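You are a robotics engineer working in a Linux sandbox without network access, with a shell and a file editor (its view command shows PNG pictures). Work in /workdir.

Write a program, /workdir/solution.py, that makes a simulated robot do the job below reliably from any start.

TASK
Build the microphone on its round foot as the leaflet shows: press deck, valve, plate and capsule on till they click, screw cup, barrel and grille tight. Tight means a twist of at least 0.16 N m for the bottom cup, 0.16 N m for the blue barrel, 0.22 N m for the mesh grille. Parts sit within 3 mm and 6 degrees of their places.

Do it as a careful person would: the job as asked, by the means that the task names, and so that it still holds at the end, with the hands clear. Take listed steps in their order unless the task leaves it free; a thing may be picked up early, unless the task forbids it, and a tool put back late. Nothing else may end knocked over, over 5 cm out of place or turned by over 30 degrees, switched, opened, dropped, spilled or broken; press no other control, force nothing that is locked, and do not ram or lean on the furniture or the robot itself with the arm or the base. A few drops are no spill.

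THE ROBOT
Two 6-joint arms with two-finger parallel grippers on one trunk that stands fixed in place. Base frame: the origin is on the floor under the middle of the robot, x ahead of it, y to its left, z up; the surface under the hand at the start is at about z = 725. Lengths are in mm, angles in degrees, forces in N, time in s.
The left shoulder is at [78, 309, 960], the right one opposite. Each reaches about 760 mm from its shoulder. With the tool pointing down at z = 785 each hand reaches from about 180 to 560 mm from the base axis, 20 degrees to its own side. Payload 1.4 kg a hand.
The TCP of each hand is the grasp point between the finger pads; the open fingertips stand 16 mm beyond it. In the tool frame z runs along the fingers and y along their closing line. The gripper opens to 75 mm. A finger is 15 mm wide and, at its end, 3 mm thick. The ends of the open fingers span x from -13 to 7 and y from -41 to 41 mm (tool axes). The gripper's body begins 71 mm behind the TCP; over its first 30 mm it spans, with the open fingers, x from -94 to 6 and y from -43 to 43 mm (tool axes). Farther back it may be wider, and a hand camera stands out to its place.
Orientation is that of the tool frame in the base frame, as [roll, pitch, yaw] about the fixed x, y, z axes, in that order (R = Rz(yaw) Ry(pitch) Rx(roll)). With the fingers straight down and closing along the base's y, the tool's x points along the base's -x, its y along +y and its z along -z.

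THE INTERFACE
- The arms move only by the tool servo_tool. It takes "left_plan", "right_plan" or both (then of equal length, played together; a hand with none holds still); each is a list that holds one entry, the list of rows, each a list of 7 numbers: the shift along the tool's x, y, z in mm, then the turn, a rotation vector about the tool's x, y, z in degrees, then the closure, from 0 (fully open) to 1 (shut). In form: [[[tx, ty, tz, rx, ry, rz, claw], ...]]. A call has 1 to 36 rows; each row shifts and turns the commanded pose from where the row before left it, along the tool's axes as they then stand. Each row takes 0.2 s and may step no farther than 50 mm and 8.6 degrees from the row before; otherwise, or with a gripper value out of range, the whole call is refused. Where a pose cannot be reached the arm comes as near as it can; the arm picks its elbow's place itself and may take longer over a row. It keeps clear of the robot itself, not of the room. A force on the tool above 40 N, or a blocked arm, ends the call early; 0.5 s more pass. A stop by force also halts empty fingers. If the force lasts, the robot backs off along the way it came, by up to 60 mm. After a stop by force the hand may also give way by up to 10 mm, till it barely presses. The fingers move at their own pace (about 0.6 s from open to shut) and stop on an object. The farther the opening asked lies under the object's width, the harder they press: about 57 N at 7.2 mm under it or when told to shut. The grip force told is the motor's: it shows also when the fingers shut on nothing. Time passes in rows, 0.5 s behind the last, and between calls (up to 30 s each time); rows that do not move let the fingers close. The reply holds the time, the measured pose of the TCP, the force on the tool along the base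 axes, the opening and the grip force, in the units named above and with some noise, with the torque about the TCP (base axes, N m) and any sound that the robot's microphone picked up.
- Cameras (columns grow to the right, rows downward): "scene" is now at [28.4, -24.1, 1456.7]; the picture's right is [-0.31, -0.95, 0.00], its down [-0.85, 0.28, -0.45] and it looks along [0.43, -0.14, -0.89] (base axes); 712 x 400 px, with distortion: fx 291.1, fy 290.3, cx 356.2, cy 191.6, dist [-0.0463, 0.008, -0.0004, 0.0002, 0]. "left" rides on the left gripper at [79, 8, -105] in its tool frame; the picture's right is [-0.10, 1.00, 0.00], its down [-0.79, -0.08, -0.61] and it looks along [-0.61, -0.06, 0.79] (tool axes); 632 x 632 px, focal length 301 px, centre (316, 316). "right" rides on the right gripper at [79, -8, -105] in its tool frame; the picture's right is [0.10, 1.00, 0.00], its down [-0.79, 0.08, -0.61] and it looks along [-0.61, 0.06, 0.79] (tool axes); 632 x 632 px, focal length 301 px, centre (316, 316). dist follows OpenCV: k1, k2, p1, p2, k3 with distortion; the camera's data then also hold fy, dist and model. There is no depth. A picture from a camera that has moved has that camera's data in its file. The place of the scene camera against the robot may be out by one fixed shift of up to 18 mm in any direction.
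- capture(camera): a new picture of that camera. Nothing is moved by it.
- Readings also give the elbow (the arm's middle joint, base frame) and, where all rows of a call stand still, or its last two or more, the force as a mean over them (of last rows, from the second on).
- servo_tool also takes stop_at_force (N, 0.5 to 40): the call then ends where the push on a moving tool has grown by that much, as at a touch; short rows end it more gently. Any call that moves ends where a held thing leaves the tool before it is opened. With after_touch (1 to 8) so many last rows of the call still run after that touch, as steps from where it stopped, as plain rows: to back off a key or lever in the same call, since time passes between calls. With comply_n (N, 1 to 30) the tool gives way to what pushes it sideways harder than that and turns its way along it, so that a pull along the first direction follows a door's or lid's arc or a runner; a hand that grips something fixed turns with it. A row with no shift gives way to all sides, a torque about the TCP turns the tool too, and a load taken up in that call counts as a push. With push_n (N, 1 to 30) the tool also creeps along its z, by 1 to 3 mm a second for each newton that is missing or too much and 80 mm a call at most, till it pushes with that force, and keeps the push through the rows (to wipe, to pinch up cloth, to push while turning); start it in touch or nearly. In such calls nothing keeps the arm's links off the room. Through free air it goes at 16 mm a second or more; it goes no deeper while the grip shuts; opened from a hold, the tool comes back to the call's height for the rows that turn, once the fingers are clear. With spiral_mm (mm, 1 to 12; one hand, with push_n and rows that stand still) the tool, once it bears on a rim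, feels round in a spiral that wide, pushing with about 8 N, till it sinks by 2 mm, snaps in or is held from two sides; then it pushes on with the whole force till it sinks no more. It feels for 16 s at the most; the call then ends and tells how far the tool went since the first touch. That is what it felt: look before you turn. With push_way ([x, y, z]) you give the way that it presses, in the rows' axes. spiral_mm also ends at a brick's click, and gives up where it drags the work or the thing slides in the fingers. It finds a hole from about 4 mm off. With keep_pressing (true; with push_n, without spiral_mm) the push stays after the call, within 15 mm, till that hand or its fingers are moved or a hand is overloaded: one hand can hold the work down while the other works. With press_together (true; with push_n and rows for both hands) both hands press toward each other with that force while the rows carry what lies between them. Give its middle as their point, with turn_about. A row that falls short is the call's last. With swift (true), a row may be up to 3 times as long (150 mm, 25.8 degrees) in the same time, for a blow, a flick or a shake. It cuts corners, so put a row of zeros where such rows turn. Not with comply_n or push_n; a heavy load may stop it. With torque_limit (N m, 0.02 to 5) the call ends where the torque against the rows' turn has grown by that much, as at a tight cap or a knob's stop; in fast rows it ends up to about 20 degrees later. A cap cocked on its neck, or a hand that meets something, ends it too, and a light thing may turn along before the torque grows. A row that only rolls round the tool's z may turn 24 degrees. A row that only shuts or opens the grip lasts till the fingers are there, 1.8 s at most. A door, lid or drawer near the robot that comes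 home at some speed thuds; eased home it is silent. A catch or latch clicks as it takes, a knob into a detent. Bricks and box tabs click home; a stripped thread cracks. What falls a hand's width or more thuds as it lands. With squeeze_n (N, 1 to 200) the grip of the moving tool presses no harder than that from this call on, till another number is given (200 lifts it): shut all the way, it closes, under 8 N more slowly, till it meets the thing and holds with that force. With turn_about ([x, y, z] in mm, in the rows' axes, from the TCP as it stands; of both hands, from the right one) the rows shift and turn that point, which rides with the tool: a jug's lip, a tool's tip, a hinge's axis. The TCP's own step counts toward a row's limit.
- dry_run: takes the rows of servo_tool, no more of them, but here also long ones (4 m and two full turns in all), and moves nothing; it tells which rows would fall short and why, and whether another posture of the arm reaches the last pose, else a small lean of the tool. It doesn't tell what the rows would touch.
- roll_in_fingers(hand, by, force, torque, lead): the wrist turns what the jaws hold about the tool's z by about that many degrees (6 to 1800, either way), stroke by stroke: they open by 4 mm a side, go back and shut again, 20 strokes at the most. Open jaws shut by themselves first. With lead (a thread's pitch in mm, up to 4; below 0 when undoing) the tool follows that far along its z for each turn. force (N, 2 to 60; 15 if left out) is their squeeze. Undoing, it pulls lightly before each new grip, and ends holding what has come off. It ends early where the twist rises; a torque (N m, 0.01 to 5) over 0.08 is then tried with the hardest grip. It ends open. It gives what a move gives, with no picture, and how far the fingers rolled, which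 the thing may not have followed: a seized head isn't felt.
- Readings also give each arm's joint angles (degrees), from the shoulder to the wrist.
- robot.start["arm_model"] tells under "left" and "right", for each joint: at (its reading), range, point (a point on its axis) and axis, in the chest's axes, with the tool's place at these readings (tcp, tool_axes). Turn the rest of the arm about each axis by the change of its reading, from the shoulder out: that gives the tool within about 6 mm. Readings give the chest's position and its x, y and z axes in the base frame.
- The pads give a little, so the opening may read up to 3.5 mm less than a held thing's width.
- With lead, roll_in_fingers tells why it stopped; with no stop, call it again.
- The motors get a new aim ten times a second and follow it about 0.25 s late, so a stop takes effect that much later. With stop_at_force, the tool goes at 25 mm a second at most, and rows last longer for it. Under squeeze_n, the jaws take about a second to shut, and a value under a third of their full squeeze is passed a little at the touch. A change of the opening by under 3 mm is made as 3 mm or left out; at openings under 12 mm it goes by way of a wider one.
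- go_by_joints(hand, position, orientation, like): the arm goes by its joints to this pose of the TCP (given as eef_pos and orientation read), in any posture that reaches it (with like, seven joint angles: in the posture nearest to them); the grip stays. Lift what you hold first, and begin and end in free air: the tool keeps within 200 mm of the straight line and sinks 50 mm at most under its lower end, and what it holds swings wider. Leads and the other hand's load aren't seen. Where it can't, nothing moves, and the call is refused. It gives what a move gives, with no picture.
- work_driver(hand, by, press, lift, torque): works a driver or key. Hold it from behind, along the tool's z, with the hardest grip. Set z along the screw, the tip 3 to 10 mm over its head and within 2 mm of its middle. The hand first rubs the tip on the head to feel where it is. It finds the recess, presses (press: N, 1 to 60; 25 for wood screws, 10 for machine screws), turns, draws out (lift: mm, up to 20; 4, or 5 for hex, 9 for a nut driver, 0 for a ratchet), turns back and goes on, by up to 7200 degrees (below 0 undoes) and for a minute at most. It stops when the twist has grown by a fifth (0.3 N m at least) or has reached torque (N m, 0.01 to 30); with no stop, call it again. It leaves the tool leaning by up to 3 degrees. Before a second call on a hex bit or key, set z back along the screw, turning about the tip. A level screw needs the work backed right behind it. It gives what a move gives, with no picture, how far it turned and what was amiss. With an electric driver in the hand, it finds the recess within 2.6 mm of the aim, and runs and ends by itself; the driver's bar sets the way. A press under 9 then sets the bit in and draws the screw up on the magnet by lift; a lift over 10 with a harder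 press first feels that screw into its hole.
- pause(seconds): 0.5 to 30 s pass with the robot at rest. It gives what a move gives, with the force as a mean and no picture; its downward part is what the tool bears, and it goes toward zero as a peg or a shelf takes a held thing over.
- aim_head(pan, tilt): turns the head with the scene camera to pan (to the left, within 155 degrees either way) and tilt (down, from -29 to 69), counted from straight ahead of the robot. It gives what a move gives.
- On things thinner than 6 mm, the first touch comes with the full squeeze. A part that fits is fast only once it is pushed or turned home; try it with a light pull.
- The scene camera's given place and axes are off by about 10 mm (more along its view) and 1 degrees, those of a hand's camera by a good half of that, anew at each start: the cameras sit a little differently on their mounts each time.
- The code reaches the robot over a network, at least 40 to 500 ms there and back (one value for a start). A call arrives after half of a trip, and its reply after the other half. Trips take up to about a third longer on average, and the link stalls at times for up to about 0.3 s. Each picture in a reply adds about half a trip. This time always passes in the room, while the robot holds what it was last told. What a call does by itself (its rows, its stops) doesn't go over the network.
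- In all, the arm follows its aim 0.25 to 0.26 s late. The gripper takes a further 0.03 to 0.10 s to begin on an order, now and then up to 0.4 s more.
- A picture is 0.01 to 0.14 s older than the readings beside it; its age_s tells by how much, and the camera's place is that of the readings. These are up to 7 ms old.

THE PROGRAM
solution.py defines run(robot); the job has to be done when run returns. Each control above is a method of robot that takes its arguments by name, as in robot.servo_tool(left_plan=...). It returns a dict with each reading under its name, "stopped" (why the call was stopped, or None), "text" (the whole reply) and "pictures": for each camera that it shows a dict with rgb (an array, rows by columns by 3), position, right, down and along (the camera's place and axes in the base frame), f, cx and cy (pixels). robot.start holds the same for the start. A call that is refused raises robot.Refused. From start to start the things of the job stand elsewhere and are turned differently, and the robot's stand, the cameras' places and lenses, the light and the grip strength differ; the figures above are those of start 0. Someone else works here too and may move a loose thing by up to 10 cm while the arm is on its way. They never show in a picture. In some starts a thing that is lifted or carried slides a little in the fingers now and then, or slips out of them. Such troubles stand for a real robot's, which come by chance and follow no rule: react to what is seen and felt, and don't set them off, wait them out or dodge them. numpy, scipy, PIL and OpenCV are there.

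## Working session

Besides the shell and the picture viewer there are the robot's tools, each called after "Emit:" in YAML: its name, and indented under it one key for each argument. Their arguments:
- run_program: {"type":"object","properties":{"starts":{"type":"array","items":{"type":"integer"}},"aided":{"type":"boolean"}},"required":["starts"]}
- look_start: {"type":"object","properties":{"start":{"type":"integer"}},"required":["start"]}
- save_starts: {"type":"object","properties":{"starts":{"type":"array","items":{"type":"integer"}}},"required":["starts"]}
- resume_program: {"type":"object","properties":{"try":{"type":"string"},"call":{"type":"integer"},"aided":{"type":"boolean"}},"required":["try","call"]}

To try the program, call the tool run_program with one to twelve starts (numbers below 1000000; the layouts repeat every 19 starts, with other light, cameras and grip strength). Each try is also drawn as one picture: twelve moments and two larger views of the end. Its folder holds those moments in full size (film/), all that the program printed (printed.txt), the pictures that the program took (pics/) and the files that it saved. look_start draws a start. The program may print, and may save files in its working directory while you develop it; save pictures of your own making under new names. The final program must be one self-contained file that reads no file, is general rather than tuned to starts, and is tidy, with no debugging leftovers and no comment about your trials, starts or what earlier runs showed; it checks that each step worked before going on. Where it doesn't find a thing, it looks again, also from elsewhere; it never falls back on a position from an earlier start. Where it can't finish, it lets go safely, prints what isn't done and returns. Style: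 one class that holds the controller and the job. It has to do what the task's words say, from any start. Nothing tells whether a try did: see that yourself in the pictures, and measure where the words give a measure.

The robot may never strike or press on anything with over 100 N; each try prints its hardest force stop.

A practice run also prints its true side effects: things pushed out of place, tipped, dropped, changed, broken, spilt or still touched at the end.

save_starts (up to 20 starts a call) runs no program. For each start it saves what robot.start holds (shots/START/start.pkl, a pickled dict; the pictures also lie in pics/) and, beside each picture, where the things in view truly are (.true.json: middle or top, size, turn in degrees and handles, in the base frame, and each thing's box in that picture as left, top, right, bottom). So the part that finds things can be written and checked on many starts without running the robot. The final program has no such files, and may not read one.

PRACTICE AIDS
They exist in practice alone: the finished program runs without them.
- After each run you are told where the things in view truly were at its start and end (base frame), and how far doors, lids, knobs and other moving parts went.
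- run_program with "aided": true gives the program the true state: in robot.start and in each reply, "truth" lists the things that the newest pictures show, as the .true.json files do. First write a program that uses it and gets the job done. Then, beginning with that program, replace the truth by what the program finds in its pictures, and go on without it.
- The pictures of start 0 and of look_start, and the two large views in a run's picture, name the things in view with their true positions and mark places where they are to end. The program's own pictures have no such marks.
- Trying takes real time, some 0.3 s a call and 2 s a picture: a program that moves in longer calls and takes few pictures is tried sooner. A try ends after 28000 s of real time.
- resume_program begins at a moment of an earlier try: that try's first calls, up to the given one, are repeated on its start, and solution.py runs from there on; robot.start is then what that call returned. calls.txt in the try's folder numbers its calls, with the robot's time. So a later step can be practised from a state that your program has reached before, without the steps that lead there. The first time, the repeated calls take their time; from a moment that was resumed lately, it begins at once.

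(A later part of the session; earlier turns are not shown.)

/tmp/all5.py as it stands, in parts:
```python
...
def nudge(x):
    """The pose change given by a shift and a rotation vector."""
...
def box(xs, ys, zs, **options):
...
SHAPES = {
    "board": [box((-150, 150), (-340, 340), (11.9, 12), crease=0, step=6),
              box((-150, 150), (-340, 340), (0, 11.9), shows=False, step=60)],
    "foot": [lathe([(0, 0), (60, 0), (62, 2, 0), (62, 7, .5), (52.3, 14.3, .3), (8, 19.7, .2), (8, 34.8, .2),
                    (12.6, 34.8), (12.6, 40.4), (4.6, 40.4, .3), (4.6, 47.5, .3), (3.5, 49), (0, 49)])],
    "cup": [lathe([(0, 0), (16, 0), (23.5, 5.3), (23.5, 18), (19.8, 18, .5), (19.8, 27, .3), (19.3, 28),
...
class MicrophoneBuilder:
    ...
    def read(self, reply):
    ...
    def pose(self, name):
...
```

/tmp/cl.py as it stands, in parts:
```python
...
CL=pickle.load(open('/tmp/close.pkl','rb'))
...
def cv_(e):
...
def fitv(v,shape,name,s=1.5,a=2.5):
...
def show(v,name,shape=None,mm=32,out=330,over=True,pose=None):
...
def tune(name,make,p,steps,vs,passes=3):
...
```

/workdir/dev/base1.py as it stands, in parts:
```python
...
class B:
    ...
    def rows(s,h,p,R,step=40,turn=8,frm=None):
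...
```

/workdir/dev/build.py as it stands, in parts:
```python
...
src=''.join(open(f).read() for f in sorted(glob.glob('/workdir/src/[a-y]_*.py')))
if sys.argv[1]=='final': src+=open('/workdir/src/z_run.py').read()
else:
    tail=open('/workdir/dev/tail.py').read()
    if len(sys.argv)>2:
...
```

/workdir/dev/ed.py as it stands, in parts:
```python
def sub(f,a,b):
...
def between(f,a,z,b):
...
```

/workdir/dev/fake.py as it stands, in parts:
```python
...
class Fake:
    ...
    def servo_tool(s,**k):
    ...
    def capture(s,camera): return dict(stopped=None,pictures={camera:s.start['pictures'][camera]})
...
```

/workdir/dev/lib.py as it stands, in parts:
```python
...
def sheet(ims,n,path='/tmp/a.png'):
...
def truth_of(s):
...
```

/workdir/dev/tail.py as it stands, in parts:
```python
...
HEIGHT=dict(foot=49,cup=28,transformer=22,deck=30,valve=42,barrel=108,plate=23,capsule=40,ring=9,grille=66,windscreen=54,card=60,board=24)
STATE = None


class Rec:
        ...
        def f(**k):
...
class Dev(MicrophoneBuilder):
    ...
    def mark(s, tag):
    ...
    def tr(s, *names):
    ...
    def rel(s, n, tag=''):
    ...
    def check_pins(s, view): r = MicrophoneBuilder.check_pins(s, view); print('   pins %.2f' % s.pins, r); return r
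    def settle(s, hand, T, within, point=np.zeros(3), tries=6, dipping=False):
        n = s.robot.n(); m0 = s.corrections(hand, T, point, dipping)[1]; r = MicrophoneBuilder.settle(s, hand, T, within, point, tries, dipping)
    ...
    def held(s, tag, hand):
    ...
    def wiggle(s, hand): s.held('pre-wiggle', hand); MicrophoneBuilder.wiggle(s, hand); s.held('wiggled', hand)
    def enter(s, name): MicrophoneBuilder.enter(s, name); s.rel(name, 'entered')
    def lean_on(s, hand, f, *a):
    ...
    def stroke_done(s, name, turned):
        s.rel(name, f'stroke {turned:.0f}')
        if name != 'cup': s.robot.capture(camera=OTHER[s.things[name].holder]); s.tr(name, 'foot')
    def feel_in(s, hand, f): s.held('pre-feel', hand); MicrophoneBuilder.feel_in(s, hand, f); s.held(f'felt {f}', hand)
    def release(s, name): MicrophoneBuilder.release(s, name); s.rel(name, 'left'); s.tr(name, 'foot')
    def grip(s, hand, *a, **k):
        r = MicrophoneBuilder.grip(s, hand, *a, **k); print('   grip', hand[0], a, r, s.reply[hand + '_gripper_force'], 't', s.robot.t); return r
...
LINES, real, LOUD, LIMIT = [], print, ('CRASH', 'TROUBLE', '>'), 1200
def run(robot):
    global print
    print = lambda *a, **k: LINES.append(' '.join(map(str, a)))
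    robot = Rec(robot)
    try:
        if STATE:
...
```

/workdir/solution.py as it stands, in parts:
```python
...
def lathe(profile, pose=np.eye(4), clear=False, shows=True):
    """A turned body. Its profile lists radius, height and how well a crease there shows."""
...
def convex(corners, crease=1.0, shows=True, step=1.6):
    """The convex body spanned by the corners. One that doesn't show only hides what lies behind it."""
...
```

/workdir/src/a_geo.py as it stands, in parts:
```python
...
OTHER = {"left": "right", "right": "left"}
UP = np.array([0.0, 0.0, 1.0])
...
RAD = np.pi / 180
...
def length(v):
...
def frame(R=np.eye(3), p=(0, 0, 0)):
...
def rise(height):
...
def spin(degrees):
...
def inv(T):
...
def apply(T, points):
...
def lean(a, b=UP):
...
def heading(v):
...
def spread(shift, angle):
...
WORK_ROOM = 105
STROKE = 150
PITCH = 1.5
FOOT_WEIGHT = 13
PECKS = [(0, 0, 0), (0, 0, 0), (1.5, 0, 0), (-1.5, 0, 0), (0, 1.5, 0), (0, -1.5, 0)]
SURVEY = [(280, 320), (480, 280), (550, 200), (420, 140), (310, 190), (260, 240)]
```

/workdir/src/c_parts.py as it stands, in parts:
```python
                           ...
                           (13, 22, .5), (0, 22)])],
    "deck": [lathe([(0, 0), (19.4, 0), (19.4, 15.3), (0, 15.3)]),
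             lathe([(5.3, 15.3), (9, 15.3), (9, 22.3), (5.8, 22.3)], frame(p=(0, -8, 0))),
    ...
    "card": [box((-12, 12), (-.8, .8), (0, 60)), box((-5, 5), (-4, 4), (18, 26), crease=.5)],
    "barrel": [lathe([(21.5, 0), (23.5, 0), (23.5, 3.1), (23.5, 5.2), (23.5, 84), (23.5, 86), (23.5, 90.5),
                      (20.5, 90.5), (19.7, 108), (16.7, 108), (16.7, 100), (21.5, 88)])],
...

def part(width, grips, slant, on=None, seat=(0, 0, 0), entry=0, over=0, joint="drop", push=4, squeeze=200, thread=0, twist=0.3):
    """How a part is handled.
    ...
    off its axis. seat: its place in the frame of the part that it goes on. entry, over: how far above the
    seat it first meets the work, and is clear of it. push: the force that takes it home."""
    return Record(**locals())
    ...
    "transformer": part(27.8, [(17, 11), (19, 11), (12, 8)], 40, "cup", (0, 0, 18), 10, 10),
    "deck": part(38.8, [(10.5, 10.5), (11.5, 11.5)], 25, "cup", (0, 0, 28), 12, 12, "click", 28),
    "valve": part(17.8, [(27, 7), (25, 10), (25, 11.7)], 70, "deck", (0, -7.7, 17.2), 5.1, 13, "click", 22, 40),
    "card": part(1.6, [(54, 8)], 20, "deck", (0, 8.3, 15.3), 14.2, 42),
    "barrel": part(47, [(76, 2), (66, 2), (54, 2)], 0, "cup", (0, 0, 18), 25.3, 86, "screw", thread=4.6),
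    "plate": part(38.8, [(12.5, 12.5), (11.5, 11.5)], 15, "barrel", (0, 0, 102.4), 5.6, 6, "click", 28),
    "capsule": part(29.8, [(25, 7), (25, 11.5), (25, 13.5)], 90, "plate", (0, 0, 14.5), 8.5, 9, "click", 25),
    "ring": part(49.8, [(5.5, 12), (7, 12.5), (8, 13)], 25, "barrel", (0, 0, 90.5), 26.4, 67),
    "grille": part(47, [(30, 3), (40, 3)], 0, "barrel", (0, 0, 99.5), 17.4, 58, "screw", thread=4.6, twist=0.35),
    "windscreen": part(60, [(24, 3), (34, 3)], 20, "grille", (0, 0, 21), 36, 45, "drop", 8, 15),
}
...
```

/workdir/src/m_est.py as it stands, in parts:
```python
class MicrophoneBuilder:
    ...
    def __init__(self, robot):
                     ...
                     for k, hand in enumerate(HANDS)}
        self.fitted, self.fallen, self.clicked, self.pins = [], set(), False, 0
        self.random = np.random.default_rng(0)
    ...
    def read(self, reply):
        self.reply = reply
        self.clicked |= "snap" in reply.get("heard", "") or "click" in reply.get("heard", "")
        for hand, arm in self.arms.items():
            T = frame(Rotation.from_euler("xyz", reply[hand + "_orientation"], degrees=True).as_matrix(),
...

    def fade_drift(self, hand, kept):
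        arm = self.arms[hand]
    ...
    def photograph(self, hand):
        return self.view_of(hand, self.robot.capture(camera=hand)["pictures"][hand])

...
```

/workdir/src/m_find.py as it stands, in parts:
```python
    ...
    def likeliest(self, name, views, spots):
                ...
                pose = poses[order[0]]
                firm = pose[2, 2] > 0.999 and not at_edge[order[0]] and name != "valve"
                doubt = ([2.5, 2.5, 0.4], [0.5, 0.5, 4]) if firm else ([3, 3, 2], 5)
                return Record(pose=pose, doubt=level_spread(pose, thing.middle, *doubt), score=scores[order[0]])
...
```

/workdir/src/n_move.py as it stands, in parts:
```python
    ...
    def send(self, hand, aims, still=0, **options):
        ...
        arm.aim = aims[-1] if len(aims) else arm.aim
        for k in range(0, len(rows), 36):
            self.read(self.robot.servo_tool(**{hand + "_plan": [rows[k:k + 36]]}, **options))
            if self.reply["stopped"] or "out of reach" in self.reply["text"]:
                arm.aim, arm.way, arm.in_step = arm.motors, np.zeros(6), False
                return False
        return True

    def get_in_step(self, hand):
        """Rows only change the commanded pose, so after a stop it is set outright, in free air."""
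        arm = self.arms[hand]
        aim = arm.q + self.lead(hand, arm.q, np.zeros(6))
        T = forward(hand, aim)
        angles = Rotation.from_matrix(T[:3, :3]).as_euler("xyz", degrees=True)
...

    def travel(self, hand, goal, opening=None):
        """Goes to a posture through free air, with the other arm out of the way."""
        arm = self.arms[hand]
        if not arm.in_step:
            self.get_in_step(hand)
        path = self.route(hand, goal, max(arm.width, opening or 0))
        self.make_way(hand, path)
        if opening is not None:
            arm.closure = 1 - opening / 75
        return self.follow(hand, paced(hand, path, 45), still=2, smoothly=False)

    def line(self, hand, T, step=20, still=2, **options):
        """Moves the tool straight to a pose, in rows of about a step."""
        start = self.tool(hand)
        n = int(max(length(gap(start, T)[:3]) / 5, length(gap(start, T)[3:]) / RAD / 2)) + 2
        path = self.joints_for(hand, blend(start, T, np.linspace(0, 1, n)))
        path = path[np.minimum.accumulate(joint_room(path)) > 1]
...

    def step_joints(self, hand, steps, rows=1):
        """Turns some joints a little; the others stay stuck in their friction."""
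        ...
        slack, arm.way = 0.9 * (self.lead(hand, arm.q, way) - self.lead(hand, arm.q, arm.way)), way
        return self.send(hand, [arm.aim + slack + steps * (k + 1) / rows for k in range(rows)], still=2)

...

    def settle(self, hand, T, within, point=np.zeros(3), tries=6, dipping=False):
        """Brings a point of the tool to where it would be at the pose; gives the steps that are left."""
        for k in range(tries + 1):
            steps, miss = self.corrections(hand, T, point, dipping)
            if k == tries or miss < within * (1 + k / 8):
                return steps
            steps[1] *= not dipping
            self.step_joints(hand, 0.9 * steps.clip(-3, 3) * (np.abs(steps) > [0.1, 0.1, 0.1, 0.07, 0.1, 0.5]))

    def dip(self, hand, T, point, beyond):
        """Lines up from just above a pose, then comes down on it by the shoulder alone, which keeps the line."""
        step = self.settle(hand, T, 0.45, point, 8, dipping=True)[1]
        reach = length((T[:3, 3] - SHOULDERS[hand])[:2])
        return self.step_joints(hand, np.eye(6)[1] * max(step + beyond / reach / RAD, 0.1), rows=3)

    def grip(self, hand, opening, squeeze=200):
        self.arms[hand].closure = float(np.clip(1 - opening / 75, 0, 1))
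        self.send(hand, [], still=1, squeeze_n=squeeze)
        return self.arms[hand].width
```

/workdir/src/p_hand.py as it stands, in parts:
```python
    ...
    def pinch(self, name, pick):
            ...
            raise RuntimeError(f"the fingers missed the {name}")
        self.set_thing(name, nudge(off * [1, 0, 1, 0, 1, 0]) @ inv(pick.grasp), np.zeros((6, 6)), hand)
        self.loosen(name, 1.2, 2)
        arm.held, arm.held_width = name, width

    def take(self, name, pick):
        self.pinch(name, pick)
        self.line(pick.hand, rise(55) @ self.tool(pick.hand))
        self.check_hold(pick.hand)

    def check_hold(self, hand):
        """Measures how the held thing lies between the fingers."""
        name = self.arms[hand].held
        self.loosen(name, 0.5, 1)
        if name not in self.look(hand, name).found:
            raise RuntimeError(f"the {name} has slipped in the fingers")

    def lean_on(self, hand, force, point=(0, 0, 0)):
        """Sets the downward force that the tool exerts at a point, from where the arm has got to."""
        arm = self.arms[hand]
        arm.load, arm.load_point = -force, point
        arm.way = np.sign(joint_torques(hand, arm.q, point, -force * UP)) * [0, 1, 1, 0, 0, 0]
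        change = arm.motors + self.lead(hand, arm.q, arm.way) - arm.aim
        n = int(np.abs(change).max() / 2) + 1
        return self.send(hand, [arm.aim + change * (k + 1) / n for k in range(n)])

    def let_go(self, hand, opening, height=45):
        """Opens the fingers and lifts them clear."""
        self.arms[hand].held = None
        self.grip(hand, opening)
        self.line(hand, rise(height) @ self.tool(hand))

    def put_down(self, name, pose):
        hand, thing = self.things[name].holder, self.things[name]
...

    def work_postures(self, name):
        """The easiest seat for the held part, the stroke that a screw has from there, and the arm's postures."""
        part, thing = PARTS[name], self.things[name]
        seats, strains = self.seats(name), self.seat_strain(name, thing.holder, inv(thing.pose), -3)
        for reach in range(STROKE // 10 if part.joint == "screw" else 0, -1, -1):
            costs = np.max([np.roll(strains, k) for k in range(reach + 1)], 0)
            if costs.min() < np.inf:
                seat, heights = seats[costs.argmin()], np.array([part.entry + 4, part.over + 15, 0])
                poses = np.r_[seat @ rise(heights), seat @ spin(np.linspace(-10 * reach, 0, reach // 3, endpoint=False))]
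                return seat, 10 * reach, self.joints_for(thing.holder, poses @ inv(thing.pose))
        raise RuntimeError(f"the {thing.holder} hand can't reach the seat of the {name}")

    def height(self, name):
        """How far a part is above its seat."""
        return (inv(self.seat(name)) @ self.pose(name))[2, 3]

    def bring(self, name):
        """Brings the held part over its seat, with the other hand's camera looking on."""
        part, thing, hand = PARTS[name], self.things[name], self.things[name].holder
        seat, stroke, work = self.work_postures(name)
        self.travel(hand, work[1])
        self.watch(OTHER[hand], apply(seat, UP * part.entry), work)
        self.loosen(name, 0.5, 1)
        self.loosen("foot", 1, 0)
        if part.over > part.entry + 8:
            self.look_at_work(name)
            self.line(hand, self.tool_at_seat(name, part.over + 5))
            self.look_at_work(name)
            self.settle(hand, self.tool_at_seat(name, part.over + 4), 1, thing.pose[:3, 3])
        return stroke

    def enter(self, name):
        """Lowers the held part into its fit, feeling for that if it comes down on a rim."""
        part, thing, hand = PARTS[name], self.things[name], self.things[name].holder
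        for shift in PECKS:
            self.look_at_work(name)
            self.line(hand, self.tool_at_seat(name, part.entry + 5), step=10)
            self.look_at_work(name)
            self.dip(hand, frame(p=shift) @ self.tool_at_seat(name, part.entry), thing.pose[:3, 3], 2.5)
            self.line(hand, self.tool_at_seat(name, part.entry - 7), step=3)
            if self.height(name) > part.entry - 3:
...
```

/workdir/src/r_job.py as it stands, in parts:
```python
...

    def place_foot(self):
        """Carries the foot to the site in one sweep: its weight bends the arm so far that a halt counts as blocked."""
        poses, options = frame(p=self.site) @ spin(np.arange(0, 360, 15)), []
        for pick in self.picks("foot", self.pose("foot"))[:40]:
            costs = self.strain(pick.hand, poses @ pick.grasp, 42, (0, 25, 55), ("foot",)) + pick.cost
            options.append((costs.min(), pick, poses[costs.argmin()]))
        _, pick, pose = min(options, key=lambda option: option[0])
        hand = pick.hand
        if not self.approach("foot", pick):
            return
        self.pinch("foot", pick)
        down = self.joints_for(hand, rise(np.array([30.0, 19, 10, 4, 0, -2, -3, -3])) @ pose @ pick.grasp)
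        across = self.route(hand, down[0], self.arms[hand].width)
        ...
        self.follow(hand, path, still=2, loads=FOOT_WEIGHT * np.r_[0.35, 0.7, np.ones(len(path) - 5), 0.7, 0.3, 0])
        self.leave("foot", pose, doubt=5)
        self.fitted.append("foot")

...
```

View /tmp/a.png

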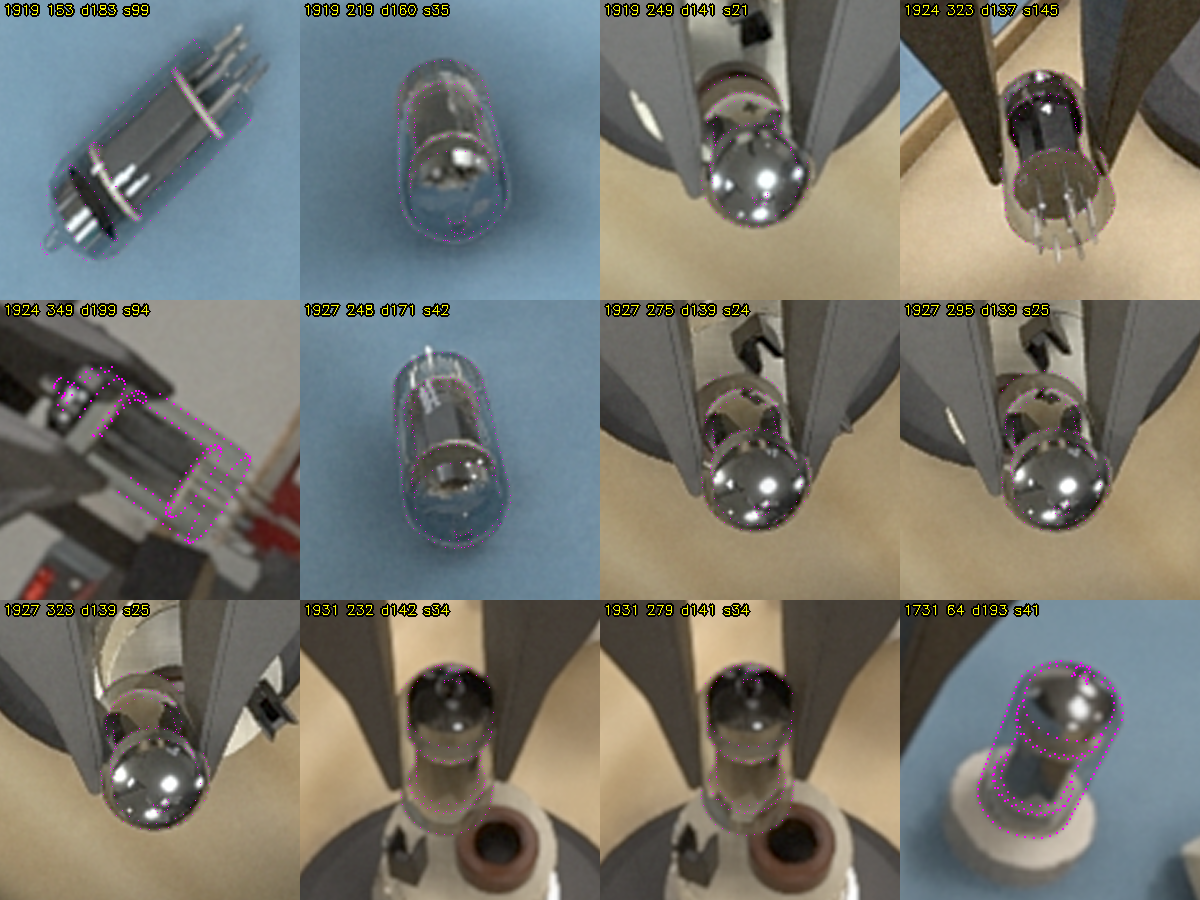

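```bash
cd /workdir; cat >> /tmp/cl.py <<'E'
def pick(name,k,n=60):
    es=[e for e in CL[name] if e['run'][:3]!='016']; es.sort(key=lambda e:e['d']); es=es[:n]; return sorted(es[::max(1,len(es)//k)][:k],key=lambda e:e['run'])
def fitted(e,name,shape=None):
    v=cv_(e); f=fitv(v,shape or SHAPES[name],name,3,5)
    if f: v.pose=v.pose@nudge(f.x); v.score=f.score; v.size=f.size
    else: v.score=v.size=0
    return v
E
cat > /tmp/q2.py <<'E'
exec(open('/tmp/cl.py').read())
sheet([show(fitted(e,'card'),'card',mm=40,out=300,over=k%2) for k,e in enumerate(pick('card',12,70))],4)
E
OMP_NUM_THREADS=1 python /tmp/q2.py
```

```text
(no output)
```

View /tmp/a.png

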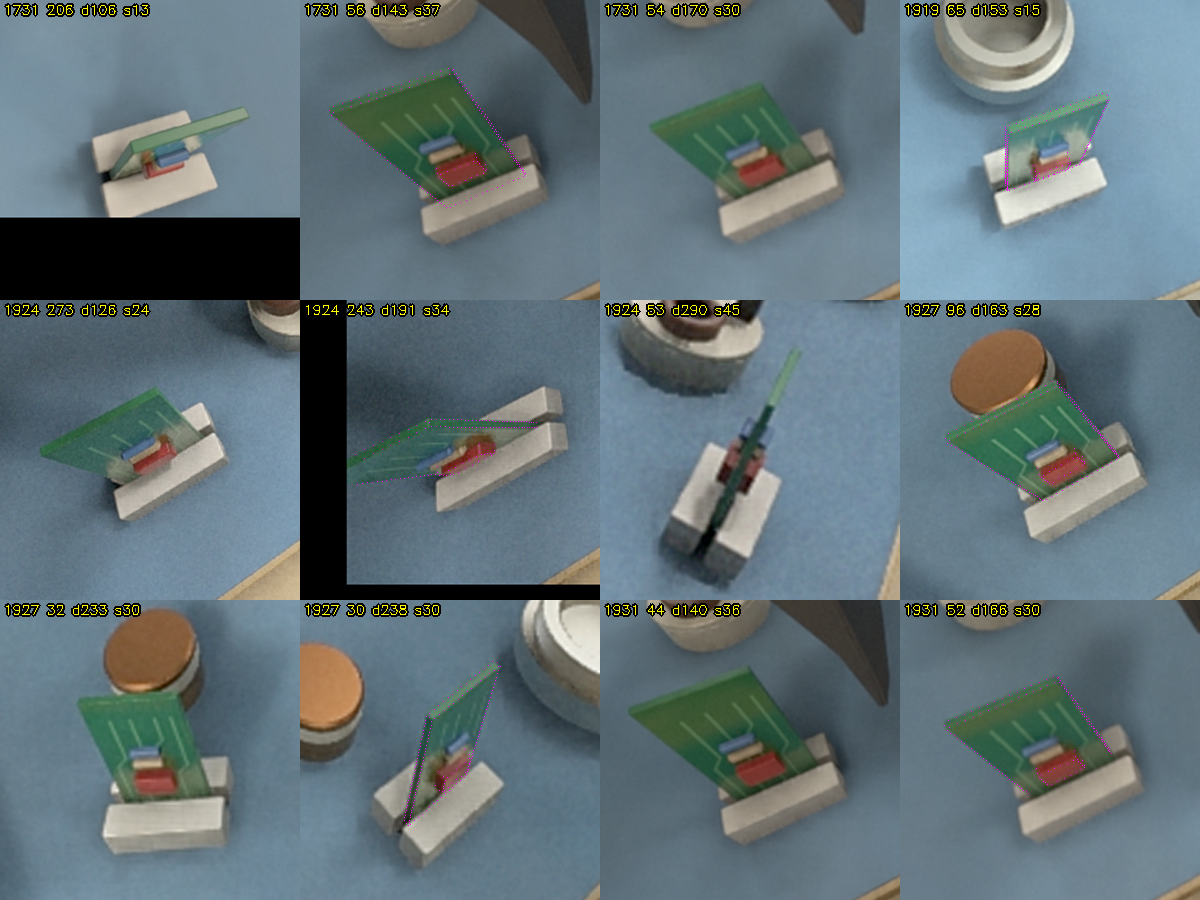

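```bash
cd /workdir; cat > /tmp/q7.py <<'E'
exec(open('/tmp/cl.py').read())
print({(tuple(truth_of(s)['card']['size']),truth_of(s)['card']['tilt']) for s in range(19) if 'card' in truth_of(s)})
def card(w=12,t=.8,cw=5,ct=4,c0=18,c1=26):
    return [box((-w,w),(-t,t),(0,60),crease=.6),box((-cw,cw),(-ct,ct),(c0,c1),crease=.5)]
p=dict(w=12,t=.8,cw=5,ct=4,c0=18,c1=26)
vs=[v for v in (fitted(e,'card') for e in pick('card',30,90)) if v.score>.45 and 'rack' in [b[0] for b in v.e['bl']]]; print(len(vs))
p=tune('card',card,p,{k:.4 for k in p},vs,3)
ims=[]
for n,mm in (('grille',45),('capsule',26),('plate',28),('ring',32)):
    ims+=[show(fitted(e,n),n,mm=mm,out=300) for k,e in enumerate(pick(n,4,30))]
sheet(ims,4)
E
OMP_NUM_THREADS=1 python /tmp/q7.py
```

```text
{((24.0, 8.0, 60.0), 2)}
11
0 0.599 {'w': 12.14, 't': 0.8, 'cw': 4.97, 'ct': 4.16, 'c0': 17.4, 'c1': 26.6}
1 0.618 {'w': 12.21, 't': 0.95, 'cw': 4.97, 'ct': 4.16, 'c0': 17.06, 'c1': 26.51}
2 0.619 {'w': 12.21, 't': 0.95, 'cw': 4.97, 'ct': 4.16, 'c0': 17.06, 'c1': 26.45}
```

View /tmp/a.png

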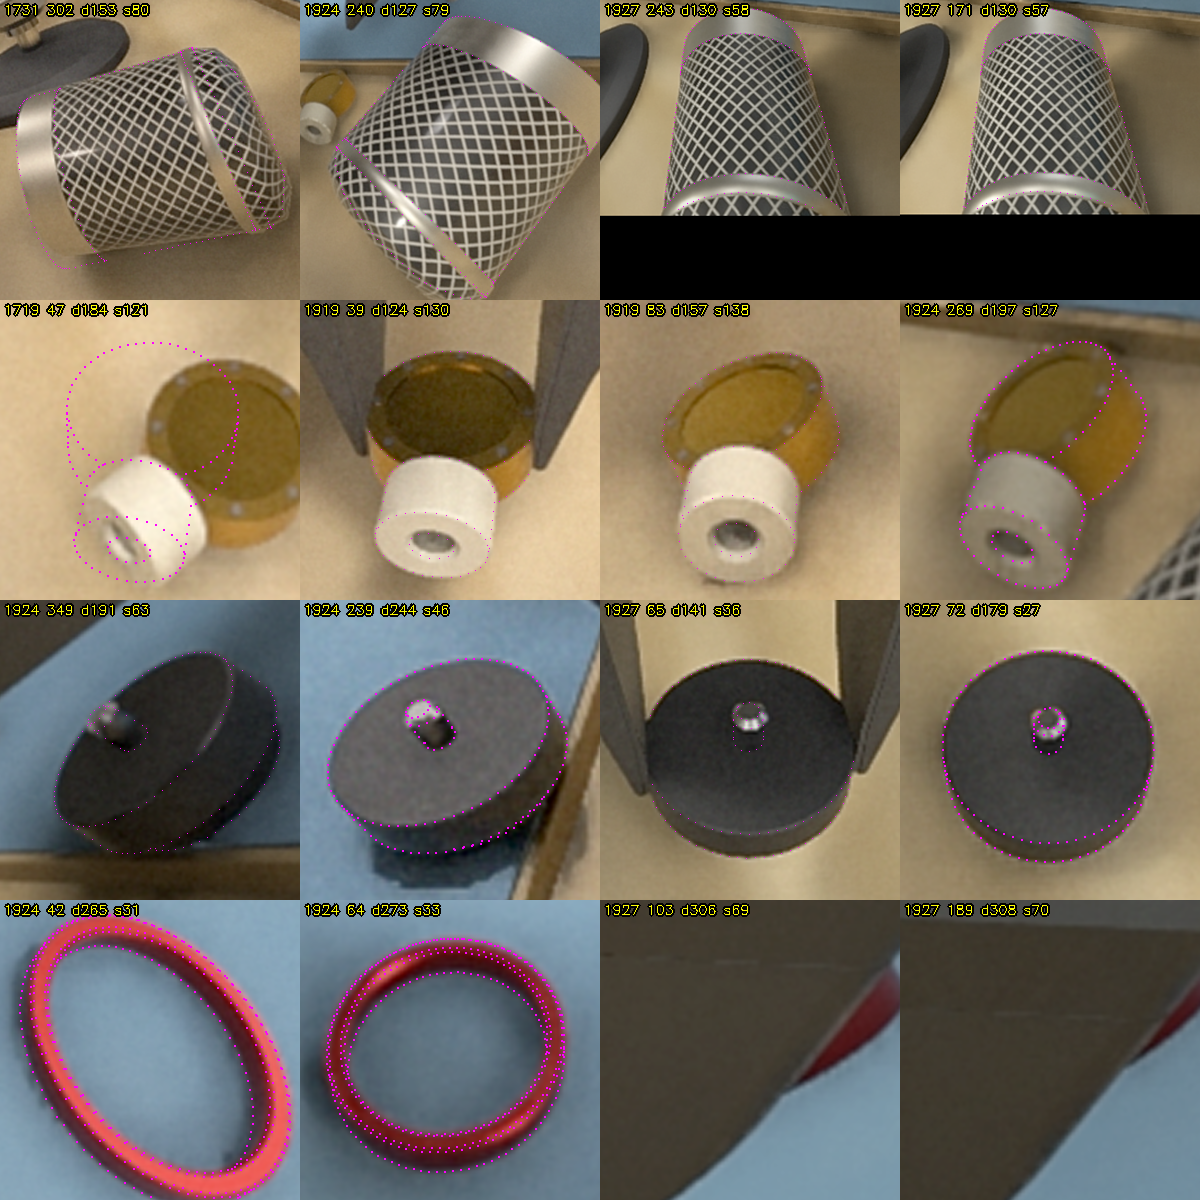

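```bash
cd /workdir; cat > /tmp/e1.py <<'E'
exec(open('/workdir/dev/ed.py').read())
between('c_parts.py','    "deck": [lathe','    "barrel": [lathe','''    "deck": [lathe([(0, 0), (18.4, 0, 0), (19.4, 1.3), (19.4, 15.5), (0, 15.5)]),
             lathe([(5.3, 15.5, 0), (9.2, 15.5), (9.2, 22, .6), (5.5, 22)], frame(p=(0, -6.3, 0))),
             *(convex([(s * x, 10 + t * y, z) for x in (8.2, 14.2)
                       for y, z in ((1.1, 15.5), (3.4, 15.5), (3.4, 29.3), (2.9, 29.3), (1.1, 26.1))], crease=.3)
               for s in (-1, 1) for t in (-1, 1))],
    "valve": [lathe([(0, 5), (8.9, 5, .5), (8.9, 34, 0), (6.2, 37.4, 0), (1.4, 39.3, 0), (1.1, 42, 0), (0, 42)],
                    clear=True),
              lathe([(0, 10), (7.2, 10), (7.2, 11), (5.9, 11, .3), (5.9, 27.5, .3), (7.2, 27.5), (7.2, 28.4), (0, 28.4)]),
              lathe([(0, 32.5), (7.2, 32.5), (7.2, 35, 0), (5, 36.6, 0), (0, 37.3)]),
              lathe([(0, 0), (5, 0), (5, 10), (0, 10)], clear=True, shows=False)],
    "card": [box((-12.1, 12.1), (-.9, .9), (0, 60), crease=.6), box((-5, 5), (-4.1, 4.1), (17, 26.5), crease=.5)],
''')
sub('c_parts.py','(0, -7.7, 17.2), 5.1, 13, "click", 22, 40)','(0, -6.3, 17), 5, 13, "click", 40)')
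sub('c_parts.py','(0, 8.3, 15.3), 14.2, 42','(0, 10, 15.5), 13.8, 44')
sub('c_parts.py','12, 12, "click", 28)','12, 12, "click")')
sub('c_parts.py','5.6, 6, "click", 28)','5.6, 6, "click")')
sub('c_parts.py','8.5, 9, "click", 25)','8.5, 9, "click")')
sub('c_parts.py','36, 45, "drop", 8, 15)','36, 45, "push", 15)')
sub('c_parts.py','joint="drop", push=4, squeeze','joint="drop", squeeze')
sub('c_parts.py',' push: the force that takes it home.',' thread: how far it goes down by screwing.')
sub('m_find.py','and name != "valve"\n','and name not in ("valve", "card")\n')
sub('m_est.py','''        self.clicked |= "snap" in reply.get("heard", "") or "click" in reply.get("heard", "")
''','''        self.listen(reply)
''')
sub('m_est.py','''    def fade_drift(''','''    def listen(self, reply):
        """Notes the snap of a part that clicks home, and the pop of one that comes off again."""
        heard = reply.get("heard", "")
        self.fast = (self.fast or "snap" in heard or "click" in heard) and heard.rfind("pop") <= heard.rfind("snap")

    def fade_drift(''')
sub('m_est.py','self.fitted, self.fallen, self.clicked, self.pins','self.fitted, self.fallen, self.fast, self.pins')
sub('m_est.py','''        return self.view_of(hand, self.robot.capture(camera=hand)["pictures"][hand])''','''        reply = self.robot.capture(camera=hand)
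        self.listen(reply)
        return self.view_of(hand, reply["pictures"][hand])''')
between('n_move.py','        for k in range(0, len(rows), 36):','    def get_in_step','''        for k in range(0, len(rows), 36):
            self.read(self.robot.servo_tool(**{hand + "_plan": [rows[k:k + 36]]}, **options))
            halted = bool(self.reply["stopped"]) or "out of reach" in self.reply["text"]
            if halted:
                arm.aim, arm.way, arm.in_step = arm.motors, np.zeros(6), False
            if arm.held and arm.width < 0.5 * arm.held_width - 0.2:
                self.note_loss(hand)
            if halted:
                return False
        return True

''')
between('n_move.py','    def travel(','    def line(','''    def travel(self, hand, goal, opening=None):
        """Goes to a posture through free air, with the other arm out of the way."""
        arm = self.arms[hand]
        for _ in range(2):
            if not arm.in_step:
                self.get_in_step(hand)
            path = self.route(hand, goal, max(arm.width, opening or 0))
            self.make_way(hand, path)
            if opening is not None:
                arm.closure = 1 - opening / 75
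            if self.follow(hand, paced(hand, path, 45), still=2, smoothly=False):
                return True
            self.line(hand, rise(25) @ self.tool(hand))
        raise RuntimeError(f"the {hand} hand is held up on its way")

''')
between('n_move.py','    def settle(','    def grip(','''    def settle(self, hand, T, within, point=np.zeros(3), tries=6, dipping=False):
        """Brings a point of the tool to where it would be at the pose, unless it is blocked; gives the steps left."""
        arm = self.arms[hand]
        for k in range(tries + 1):
            steps, miss = self.corrections(hand, T, point, dipping)
            blocked = np.abs(arm.aim - arm.motors - self.lead(hand, arm.q, arm.way)).max() > 2.5
            if k == tries or miss < within * (1 + k / 8) or blocked:
                return steps
            steps[1] *= not dipping
            self.step_joints(hand, 0.9 * steps.clip(-3, 3) * (np.abs(steps) > [0.1, 0.1, 0.1, 0.07, 0.1, 0.5]))

    def dip(self, hand, T, point, beyond):
        """Lines up from just above a pose, then comes down on it by the shoulder alone, which keeps the line."""
        arm, reach = self.arms[hand], length((T[:3, 3] - SHOULDERS[hand])[:2])
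        step = max(self.settle(hand, T, 0.45, point, 8, dipping=True)[1] + beyond / reach / RAD, 0.1)
        arm.way = np.eye(6)[1]
        start = arm.motors + self.lead(hand, arm.q, arm.way)
        self.send(hand, start + np.outer([0, 0.4, 0.7, 1], arm.way * step), still=2)

''')
sub('n_move.py','''    def step_joints(self, hand, steps, rows=1):''','''    def step_joints(self, hand, steps):''')
sub('n_move.py','''[arm.aim + slack + steps * (k + 1) / rows for k in range(rows)], still=2)''','''[arm.aim + slack + steps], still=2)''')

sub('p_hand.py','''        self.set_thing(name, nudge(off * [1, 0, 1, 0, 1, 0])''','''        arm.taken_from = self.pose(name)
        self.set_thing(name, nudge(off * [1, 0, 1, 0, 1, 0])''')
between('p_hand.py','    def take(','    def lean_on(','''    def take(self, name, pick):
        self.pinch(name, pick)
        self.line(pick.hand, rise(55) @ self.tool(pick.hand))
        if not self.check_hold(pick.hand):
            raise RuntimeError(f"the {name} doesn't lie right in the fingers")

    def check_hold(self, hand):
        """Measures how the held thing lies between the fingers; False if it isn't to be made out."""
        name = self.arms[hand].held
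        for shift, angle in ((0.5, 1), (4, 10)):
            self.loosen(name, shift, angle)
            if name in self.look(hand, name).found:
                return True
        return False

    def note_loss(self, hand):
        """The fingers have shut on nothing: the thing has stayed in its fit, or has fallen."""
        arm = self.arms[hand]
        name, arm.held, arm.load = arm.held, None, 0
        if name != "foot" and self.is_in(name):
            self.hand_to_stack(name)
        else:
            self.set_thing(name, self.pose(name), spread(30, 30))
            self.things[name].lost = True
            self.fallen.add(name)
        raise RuntimeError(f"the {name} has slipped out of the fingers")

''')
between('p_hand.py','    def work_postures(',None,'''    def work_postures(self, name):
        """The easiest seat for the held part, and the arm's postures there, with those of a screw's stroke."""
        part, thing = PARTS[name], self.things[name]
        seats, strains = self.seats(name), self.seat_strain(name, thing.holder, inv(thing.pose), -3)
        for reach in range(STROKE // 10 if part.joint == "screw" else 0, -1, -1):
            costs = np.max([np.roll(strains, k) for k in range(reach + 1)], 0)
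            if costs.min() < np.inf:
                seat, heights = seats[costs.argmin()], np.array([part.entry + 4, part.over + HEADROOM, 0])
                poses = np.r_[seat @ rise(heights), seat @ spin(np.linspace(-10 * reach, 0, reach // 3, endpoint=False))]
                return seat, self.joints_for(thing.holder, poses @ inv(thing.pose))
        raise RuntimeError(f"the {thing.holder} hand can't reach the seat of the {name}")

    def offset(self, name):
        """How far a part is from its seat."""
        return self.pose(name)[:3, 3] - self.seat(name)[:3, 3]

    def is_in(self, name):
        """Whether a part has got past the rim of its fit."""
        return (PARTS[name].on in self.fitted and length(self.offset(name)[:2]) < 4.5
                and self.offset(name)[2] < PARTS[name].entry - 2.5)

    def bring(self, name):
        """Brings the held part over its seat, with the other hand's camera looking on."""
        part, thing, hand = PARTS[name], self.things[name], self.things[name].holder
        seat, work = self.work_postures(name)
        self.travel(hand, work[1])
        self.watch(OTHER[hand], apply(seat, UP * part.entry), work)
        self.loosen(name, 0.5, 1)
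        self.loosen("foot", 1, 0)
        if part.over > part.entry + 8:
            self.look_at_work(name)
            self.line(hand, self.tool_at_seat(name, part.over + 5))
            self.look_at_work(name)
            self.settle(hand, self.tool_at_seat(name, part.over + 4), 1, thing.pose[:3, 3])

    def enter(self, name):
        """Lowers the held part into its fit; where it comes down on a rim, it is lifted and tried a little aside."""
        part, thing, hand = PARTS[name], self.things[name], self.things[name].holder
        for shift in PECKS:
            self.look_at_work(name)
            self.line(hand, self.tool_at_seat(name, part.entry + 5), step=10)
            self.look_at_work(name)
            self.dip(hand, frame(p=shift) @ self.tool_at_seat(name, part.entry), thing.pose[:3, 3], 2.5)
            if self.is_in(name) or length((self.offset(name) - shift)[:2]) < 2:
                self.line(hand, self.tool_at_seat(name, part.entry - 7), step=3)
                for force in (4, 9)[:1 + (part.joint in ("click", "push"))]:
                    if not (self.fast or self.is_in(name)):
                        self.lean_on(hand, force)
                        self.wiggle(hand)
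                if self.fast or self.is_in(name):
                    return
                self.lean_on(hand, 0)
            self.line(hand, self.tool_at_seat(name, part.entry + 8), step=10)
        raise RuntimeError(f"the {name} doesn't go in")

    def wiggle(self, hand):
        """Rocks the wrist gently all round."""
        arm, angles = self.arms[hand], np.arange(16) * np.pi / 4
        middle = arm.aim - self.lead(hand, arm.q, arm.way) + self.lead(hand, arm.q, arm.way * [1, 1, 1, 0, 0, 1])
        circle = np.c_[np.zeros((16, 3)), np.cos(angles), 1.2 * np.sin(angles), 0 * angles]
        arm.way = arm.way * [1, 1, 1, 0, 0, 1]
        self.send(hand, [*(middle + circle * np.sin(np.linspace(0.6, 2.6, 16))[:, None] * 1.5), middle], still=1)

    def lower(self, name):
        """Slides a part that has entered down as far as it goes without force."""
        hand = self.things[name].holder
        self.line(hand, self.tool_at_seat(name, min(PARTS[name].thread, self.offset(name)[2] - 1)), step=6)
        self.lean_on(hand, 4)
        self.wiggle(hand)

    def press(self, name):
        """Presses harder and harder till the part clicks."""
        hand = self.things[name].holder
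        for force in range(10, 35, 4):
            if not self.lean_on(hand, force) or self.fast and force > 20:
                break

    def push_on(self, name):
        """Pushes a part that grips all the way down, till it sinks no more."""
        hand = self.things[name].holder
        for _ in range(8):
            height = self.offset(name)[2]
            self.lean_on(hand, 10)
            self.wiggle(hand)
            if self.offset(name)[2] > height - 0.7:
                break

    def arc(self, name, way, height):
        """Postures that carry the held part's grasp round its axis, for a stroke or as far as the arm goes."""
        hand = self.things[name].holder
        poses = self.seat(name) @ spin(way * np.r_[2, np.arange(7.5, STROKE + 1, 7.5)]) @ rise(height)
        path = self.joints_for(hand, poses @ inv(self.things[name].pose))
        free = (joint_room(path) > 5) & (self.apart(hand, path, self.arms[OTHER[hand]].q) > ARMS_APART - 15)
        return path[np.minimum.accumulate(free) | (np.arange(len(path)) == 0)]

    def screw(self, name):
        """Turns the held part stroke by stroke, till the twist rises and does so again at once in a new grip."""
        part, hand = PARTS[name], self.things[name].holder
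        height, was_tight = min(self.offset(name)[2], part.thread), False
        for _ in range(24):
            self.lean_on(hand, 4)
            start = self.tool(hand)
            self.follow(hand, self.arc(name, -1, self.offset(name)[2]), still=1, torque_limit=part.twist)
            tight = "torque" in (self.reply["stopped"] or "")
            turned = (heading((inv(start) @ self.tool(hand))[:3, 0]) + 90) % 360 - 90
            self.stroke_done(name, turned)
            if tight and was_tight and turned < 30:
                self.fast = True
                return
            height, was_tight = max(height - PITCH * turned / 360, 0), tight
            self.lean_on(hand, 0)
            self.grip(hand, part.width + 12)
            back = self.arc(name, 1, height)[:7 if tight else None]
            self.follow(hand, back, still=2)
            self.settle(hand, self.tool(hand, back[-1]), 1.2, tries=3)
            self.grip(hand, 0)

    def stroke_done(self, name, turned):
        pass

    def hand_to_stack(self, name):
        self.set_thing(name, inv(self.pose("foot")) @ self.pose(name), spread([0.7, 0.7, 2], [1.5, 1.5, 3]), "foot")

    def release(self, name):
        """Leaves a part on the stack and measures how it sits there."""
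        hand, opening = self.things[name].holder, min(75, PARTS[name].width + 12)
        self.lean_on(hand, 0)
        self.hand_to_stack(name)
        self.let_go(hand, opening, 25)
        self.look_at_work(name)

    def retake(self, name):
        """Takes a part that is in its fit, but not home, straight from above."""
        picks = self.picks(name, self.pose(name))
        if not picks:
            raise RuntimeError(f"no hand can take the {name}")
        pick = min(picks, key=lambda pick: pick.cost + 2 * abs(pick.slant))
        self.approach(name, pick)
        self.pinch(name, pick)

    def confirm(self, name):
        """Checks that a part is home; one that is fast there has its place for sure."""
        fastened = PARTS[name].joint in ("click", "screw")
        if length(self.offset(name)) > 2.8 or lean(self.pose(name)[:3, 2]) > 6 or fastened and not self.fast:
            raise RuntimeError(f"the {name} isn't home")
        if fastened:
            self.set_thing(name, inv(self.pose("foot")) @ self.seat(name), spread(0.15, [0.2, 0.2, 2]), "foot")
        self.fitted.append(name)

    def mount(self, name):
        """Fits a part, from wherever an earlier try has left it."""
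        part, thing = PARTS[name], self.things[name]
        if thing.holder != "foot":
            if not thing.holder:
                self.fetch(name)
            self.bring(name)
            self.fast = False
            self.enter(name)
            if not self.fast:
                self.lower(name)
            if part.joint == "click" and not self.fast and lean(-self.tool(thing.holder)[:3, 2]) > 20:
                self.release(name)
        if thing.holder == "foot":
            self.retake(name)
        {"click": self.press, "screw": self.screw, "push": self.push_on, "drop": self.lower}[part.joint](name)
        self.release(name)
        self.confirm(name)

''')
sub('p_hand.py','''    def lean_on(self, hand, force, point=(0, 0, 0)):
        """Sets the downward force that the tool exerts at a point, from where the arm has got to."""
        arm = self.arms[hand]
        arm.load, arm.load_point = -force, point
        arm.way = np.sign(joint_torques(hand, arm.q, point, -force * UP)) * [0, 1, 1, 0, 0, 0]''','''    def lean_on(self, hand, force):
        """Sets the downward force on the held part, from where the arm has got to."""
        arm = self.arms[hand]
        arm.load, arm.load_point = -force, self.things[arm.held].pose[:3, 3]
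        arm.way = np.sign(joint_torques(hand, arm.q, arm.load_point, -force * UP)) * [0, 1, 1, 0, 0, 0]''')
sub('p_hand.py','''        self.arms[hand].held = None
        self.grip(hand, opening)''','''        self.arms[hand].held, self.arms[hand].load = None, 0
        self.grip(hand, opening)''')
sub('p_hand.py','''        arm.held, arm.held_width = name, width''','''        arm.held, arm.held_width, arm.load_point = name, width, np.zeros(3)''')
sub('o_plan.py','part.over + 15','part.over + HEADROOM')
sub('a_geo.py','STROKE = 150','HEADROOM = 15\nSTROKE = 150')
sub('a_geo.py','PECKS = [(0, 0, 0), (0, 0, 0), (1.5','PECKS = [(0, 0, 0)] * 3 + [(1.5')
sub('r_job.py','    def place_foot(self):','    def place_foot(self, name):')
between('r_job.py','        poses, options = frame(p=self.site)','        down = self.joints_for','''        poses, options = frame(p=self.site) @ spin(np.arange(0, 360, 15)), []
        for pick in self.picks(name, self.pose(name))[:40]:
            costs = self.strain(pick.hand, poses @ pick.grasp, 42, (0, 25, 55), (name,)) + pick.cost
            options.append((costs.min(), pick, poses[costs.argmin()]))
        _, pick, pose = min(options, key=lambda option: option[0])
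        hand = pick.hand
        if not self.approach(name, pick):
            raise RuntimeError("the foot has been moved")
        self.pinch(name, pick)
''')
sub('r_job.py','''        self.leave("foot", pose, doubt=5)
        self.fitted.append("foot")''','''        self.leave(name, pose, doubt=5)
        if length(self.pose(name)[:2, 3] - self.site[:2]) > 20:
            raise RuntimeError("the foot hasn't got to its place")
        self.fitted.append(name)''')
open('/workdir/src/r_job.py','a').write('''

    def put_aside(self, name):
        self.fetch(name, just_aside=True)

    def recover(self):
        """Frees the hands after a trouble: a part stays in its fit if it is in, or else goes back where it was."""
        for hand, arm in self.arms.items():
            name = arm.held
            if name == "foot":
                self.leave(name, frame(p=self.site), doubt=10)
            elif name and self.is_in(name):
                self.release(name)
            elif name:
                self.lean_on(hand, 0)
                if PARTS[name].on in self.fitted and length(self.offset(name)[:2]) < 15:
                    self.line(hand, self.tool_at_seat(name, PARTS[name].over + HEADROOM))
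                self.put_down(name, arm.taken_from)
            elif arm.width < 70 and arm.closure == 1:
                self.let_go(hand, 60, 25)

    def persist(self, step, name):
        """Does a step for a part, and tries it afresh after a trouble."""
        troubles = RuntimeError, ValueError, self.robot.Refused
        for _ in range(6):
            try:
                for needed in ("foot", name):
                    if self.things[needed].lost:
                        self.locate(needed)
                return step(name)
            except troubles as trouble:
                print(f"Trouble: {trouble}.")
                with suppress(*troubles):
                    self.recover()
        raise RuntimeError(f"the tries with the {name} are used up")

    def withdraw(self):
        """Lowers and lets go of anything that is still held, and takes both hands clear."""
        for hand, arm in self.arms.items():
            with suppress(RuntimeError, ValueError, self.robot.Refused):
                if arm.held:
                    thing = self.things[arm.held]
                    room = self.room_at(apply(self.pose(arm.held), thing.skin), limit=300).min()
                    self.line(hand, rise(-room) @ self.tool(hand), step=8)
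                    self.let_go(hand, 75)
                self.travel(hand, REST[hand], 75)

    def build(self):
        try:
            self.survey()
            for name in self.choose_site():
                self.persist(self.put_aside, name)
            self.persist(self.place_foot, "foot")
            for name in list(PARTS)[1:]:
                self.persist(self.mount, name)
            print("The microphone is built.")
        except (RuntimeError, ValueError, self.robot.Refused) as trouble:
            print(f"Not done, as {trouble}: {', '.join(name for name in PARTS if name not in self.fitted)}.")
        self.withdraw()
''')
open('/workdir/src/z_run.py','w').write('''

def run(robot):
    MicrophoneBuilder(robot).build()
''')
f='/workdir/dev/tail.py'
sub(f,"    def feel_in(s, hand, f): s.held('pre-feel', hand); MicrophoneBuilder.feel_in(s, hand, f); s.held(f'felt {f}', hand)\n","""    def bring(s, name): s.tr(name); s.mark(name + '_held'); MicrophoneBuilder.bring(s, name)
    def confirm(s, name): s.mark(name + '_left'); MicrophoneBuilder.confirm(s, name); s.mark(name + '_done')
    def place_foot(s, name): print('site', s.site); MicrophoneBuilder.place_foot(s, name); s.tr('foot'); s.mark('foot')
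    def survey(s): MicrophoneBuilder.survey(s); s.mark('surveyed')
    def recover(s):
        e = __import__('sys').exc_info(); print('TROUBLE', s.robot.n(), repr(e[1]), ' < '.join(f'{f.name}:{f.lineno}' for f in traceback.extract_tb(e[2])[::-1][:4])); s.mark(f'trouble{s.robot.n()}')
        s.troubles = getattr(s, 'troubles', 0) + 1
        if s.troubles > MAXTROUBLE: raise KeyError('too many troubles')
        MicrophoneBuilder.recover(s)
    def resume(s):
        if 'foot' not in s.fitted:
            for n in s.choose_site(): s.persist(s.put_aside, n)
            s.persist(s.place_foot, 'foot')
        for n in PARTS:
            if n not in s.fitted: s.persist(s.mount, n)
        s.withdraw(); print('> built', s.robot.t)
""")
sub(f,"def enter(s, name): MicrophoneBuilder.enter(s, name); s.rel(name, 'entered')","def enter(s, name): MicrophoneBuilder.enter(s, name); s.rel(name, 'entered'); s.mark(name + '_in')")
sub(f,"STATE = None\n","STATE = None\nMAXTROUBLE = 4\n")
sub(f,"        s.rel(name, f'stroke {turned:.0f}')\n        if name != 'cup'","        a = s.arms[s.things[name].holder]; s.rel(name, f'stroke {turned:.0f} lag {(a.aim - a.motors)[5]:.1f}')\n        if name != 'cup' or s.reply['stopped']")
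E
python /tmp/e1.py; cat > /tmp/j_all.py <<'E'
def job(b):
    if not STATE: b.survey()
    b.resume()
E
python dev/build.py /tmp/j_all.py; python -m pyflakes solution.py 2>/dev/null | head; grep -n "clicked\|\.height(" src/*.py dev/tail.py
```

```text
built 2020 lines
```

```bash
cd /workdir; cat dev/fake.py; ls /tmp/surv*.pkl | wc -l
```

```text
"""kinematic stand-in that only catches typos and unreachable poses: fake.py START"""
import pickle,sys,runpy,json,os
exec(open('/workdir/dev/lib.py').read())
class Fake:
    class Refused(Exception): pass
    def __init__(s,n=0):
        s.start=pickle.load(open(f'/workdir/shots/{n}/start.pkl','rb')); s.start['truth']=[t for c in ('scene','left','right') for t in json.load(open(f'/workdir/shots/{n}/pics/000_{c}.true.json'))['things']]
        s.st={k:v for k,v in s.start.items() if k not in('arm_model','truth','pictures')}; s.T={h:read_pose(s.start,h) for h in HANDS}; s.b=None; s.name='foot'
    def out(s,dt):
        for h in HANDS:
            T=s.T[h]; s.st[h+'_eef_pos']=list(T[:3,3]); s.st[h+'_orientation']=list(Rotation.from_matrix(T[:3,:3]).as_euler('xyz',degrees=True))
        s.st['time']=round(s.st['time']+dt,1); return dict(s.st)
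    def servo_tool(s,**k):
        for h in HANDS:
            if h+'_plan' in k:
                rows=k[h+'_plan'][0]; assert 1<=len(rows)<=36
                for r in rows:
                    assert length(r[:3])<=50 and length(r[3:6])<=8.6 and 0<=r[6]<=1,r
                    T=s.T[h]@nudge(np.r_[r[:3],np.radians(r[3:6])])
                    if joint_room(inverse(h,T))<-1: print('FAKE: short',inverse(h,T)); break
                    s.T[h]=T
                s.st[h+'_gripper_width']=max(75*(1-r[6]),PARTS[s.name].width if r[6]==1 else 0)
        return s.out(.2*len(rows)+.7)
    def go_by_joints(s,hand,position,orientation,like):
        s.T[hand]=frame(Rotation.from_euler('xyz',orientation,degrees=True).as_matrix(),position); return s.out(1)
    def capture(s,camera): return dict(stopped=None,pictures={camera:s.start['pictures'][camera]})
    def __getattr__(s,n): return lambda **k: s.out(5)
os.chdir('/tmp'); f=Fake(int(sys.argv[1]) if len(sys.argv)>1 else 0)
g=runpy.run_path('/workdir/solution.py'); M=g['MicrophoneBuilder']; G=g['run'].__globals__
M.lead=lambda s,h,q,w: np.zeros(6)
def observe(s,view,name,*a,**k): view.last=Record(score=1,surprise=0); return True
def find_board(s,views):
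    if G['FULL']['board'] not in s.robot.truth: s.robot.truth[G['FULL']['board']]=dict(centre=[570,-30,737],yaw=-90,tilt=0)
    s.set_thing('board',s.true_pose('board'),spread(1,1)); return True
take0=M.pinch
def take(s,name,*a,**k): f.name=name; return take0(s,name,*a,**k)
M.screw=lambda s,n,k: None
M.observe=observe; M.find_board=find_board; M.pinch=take
t0=time.time(); g['run'](f); print('sim time',f.st['time'],'cpu',time.time()-t0)
17
```

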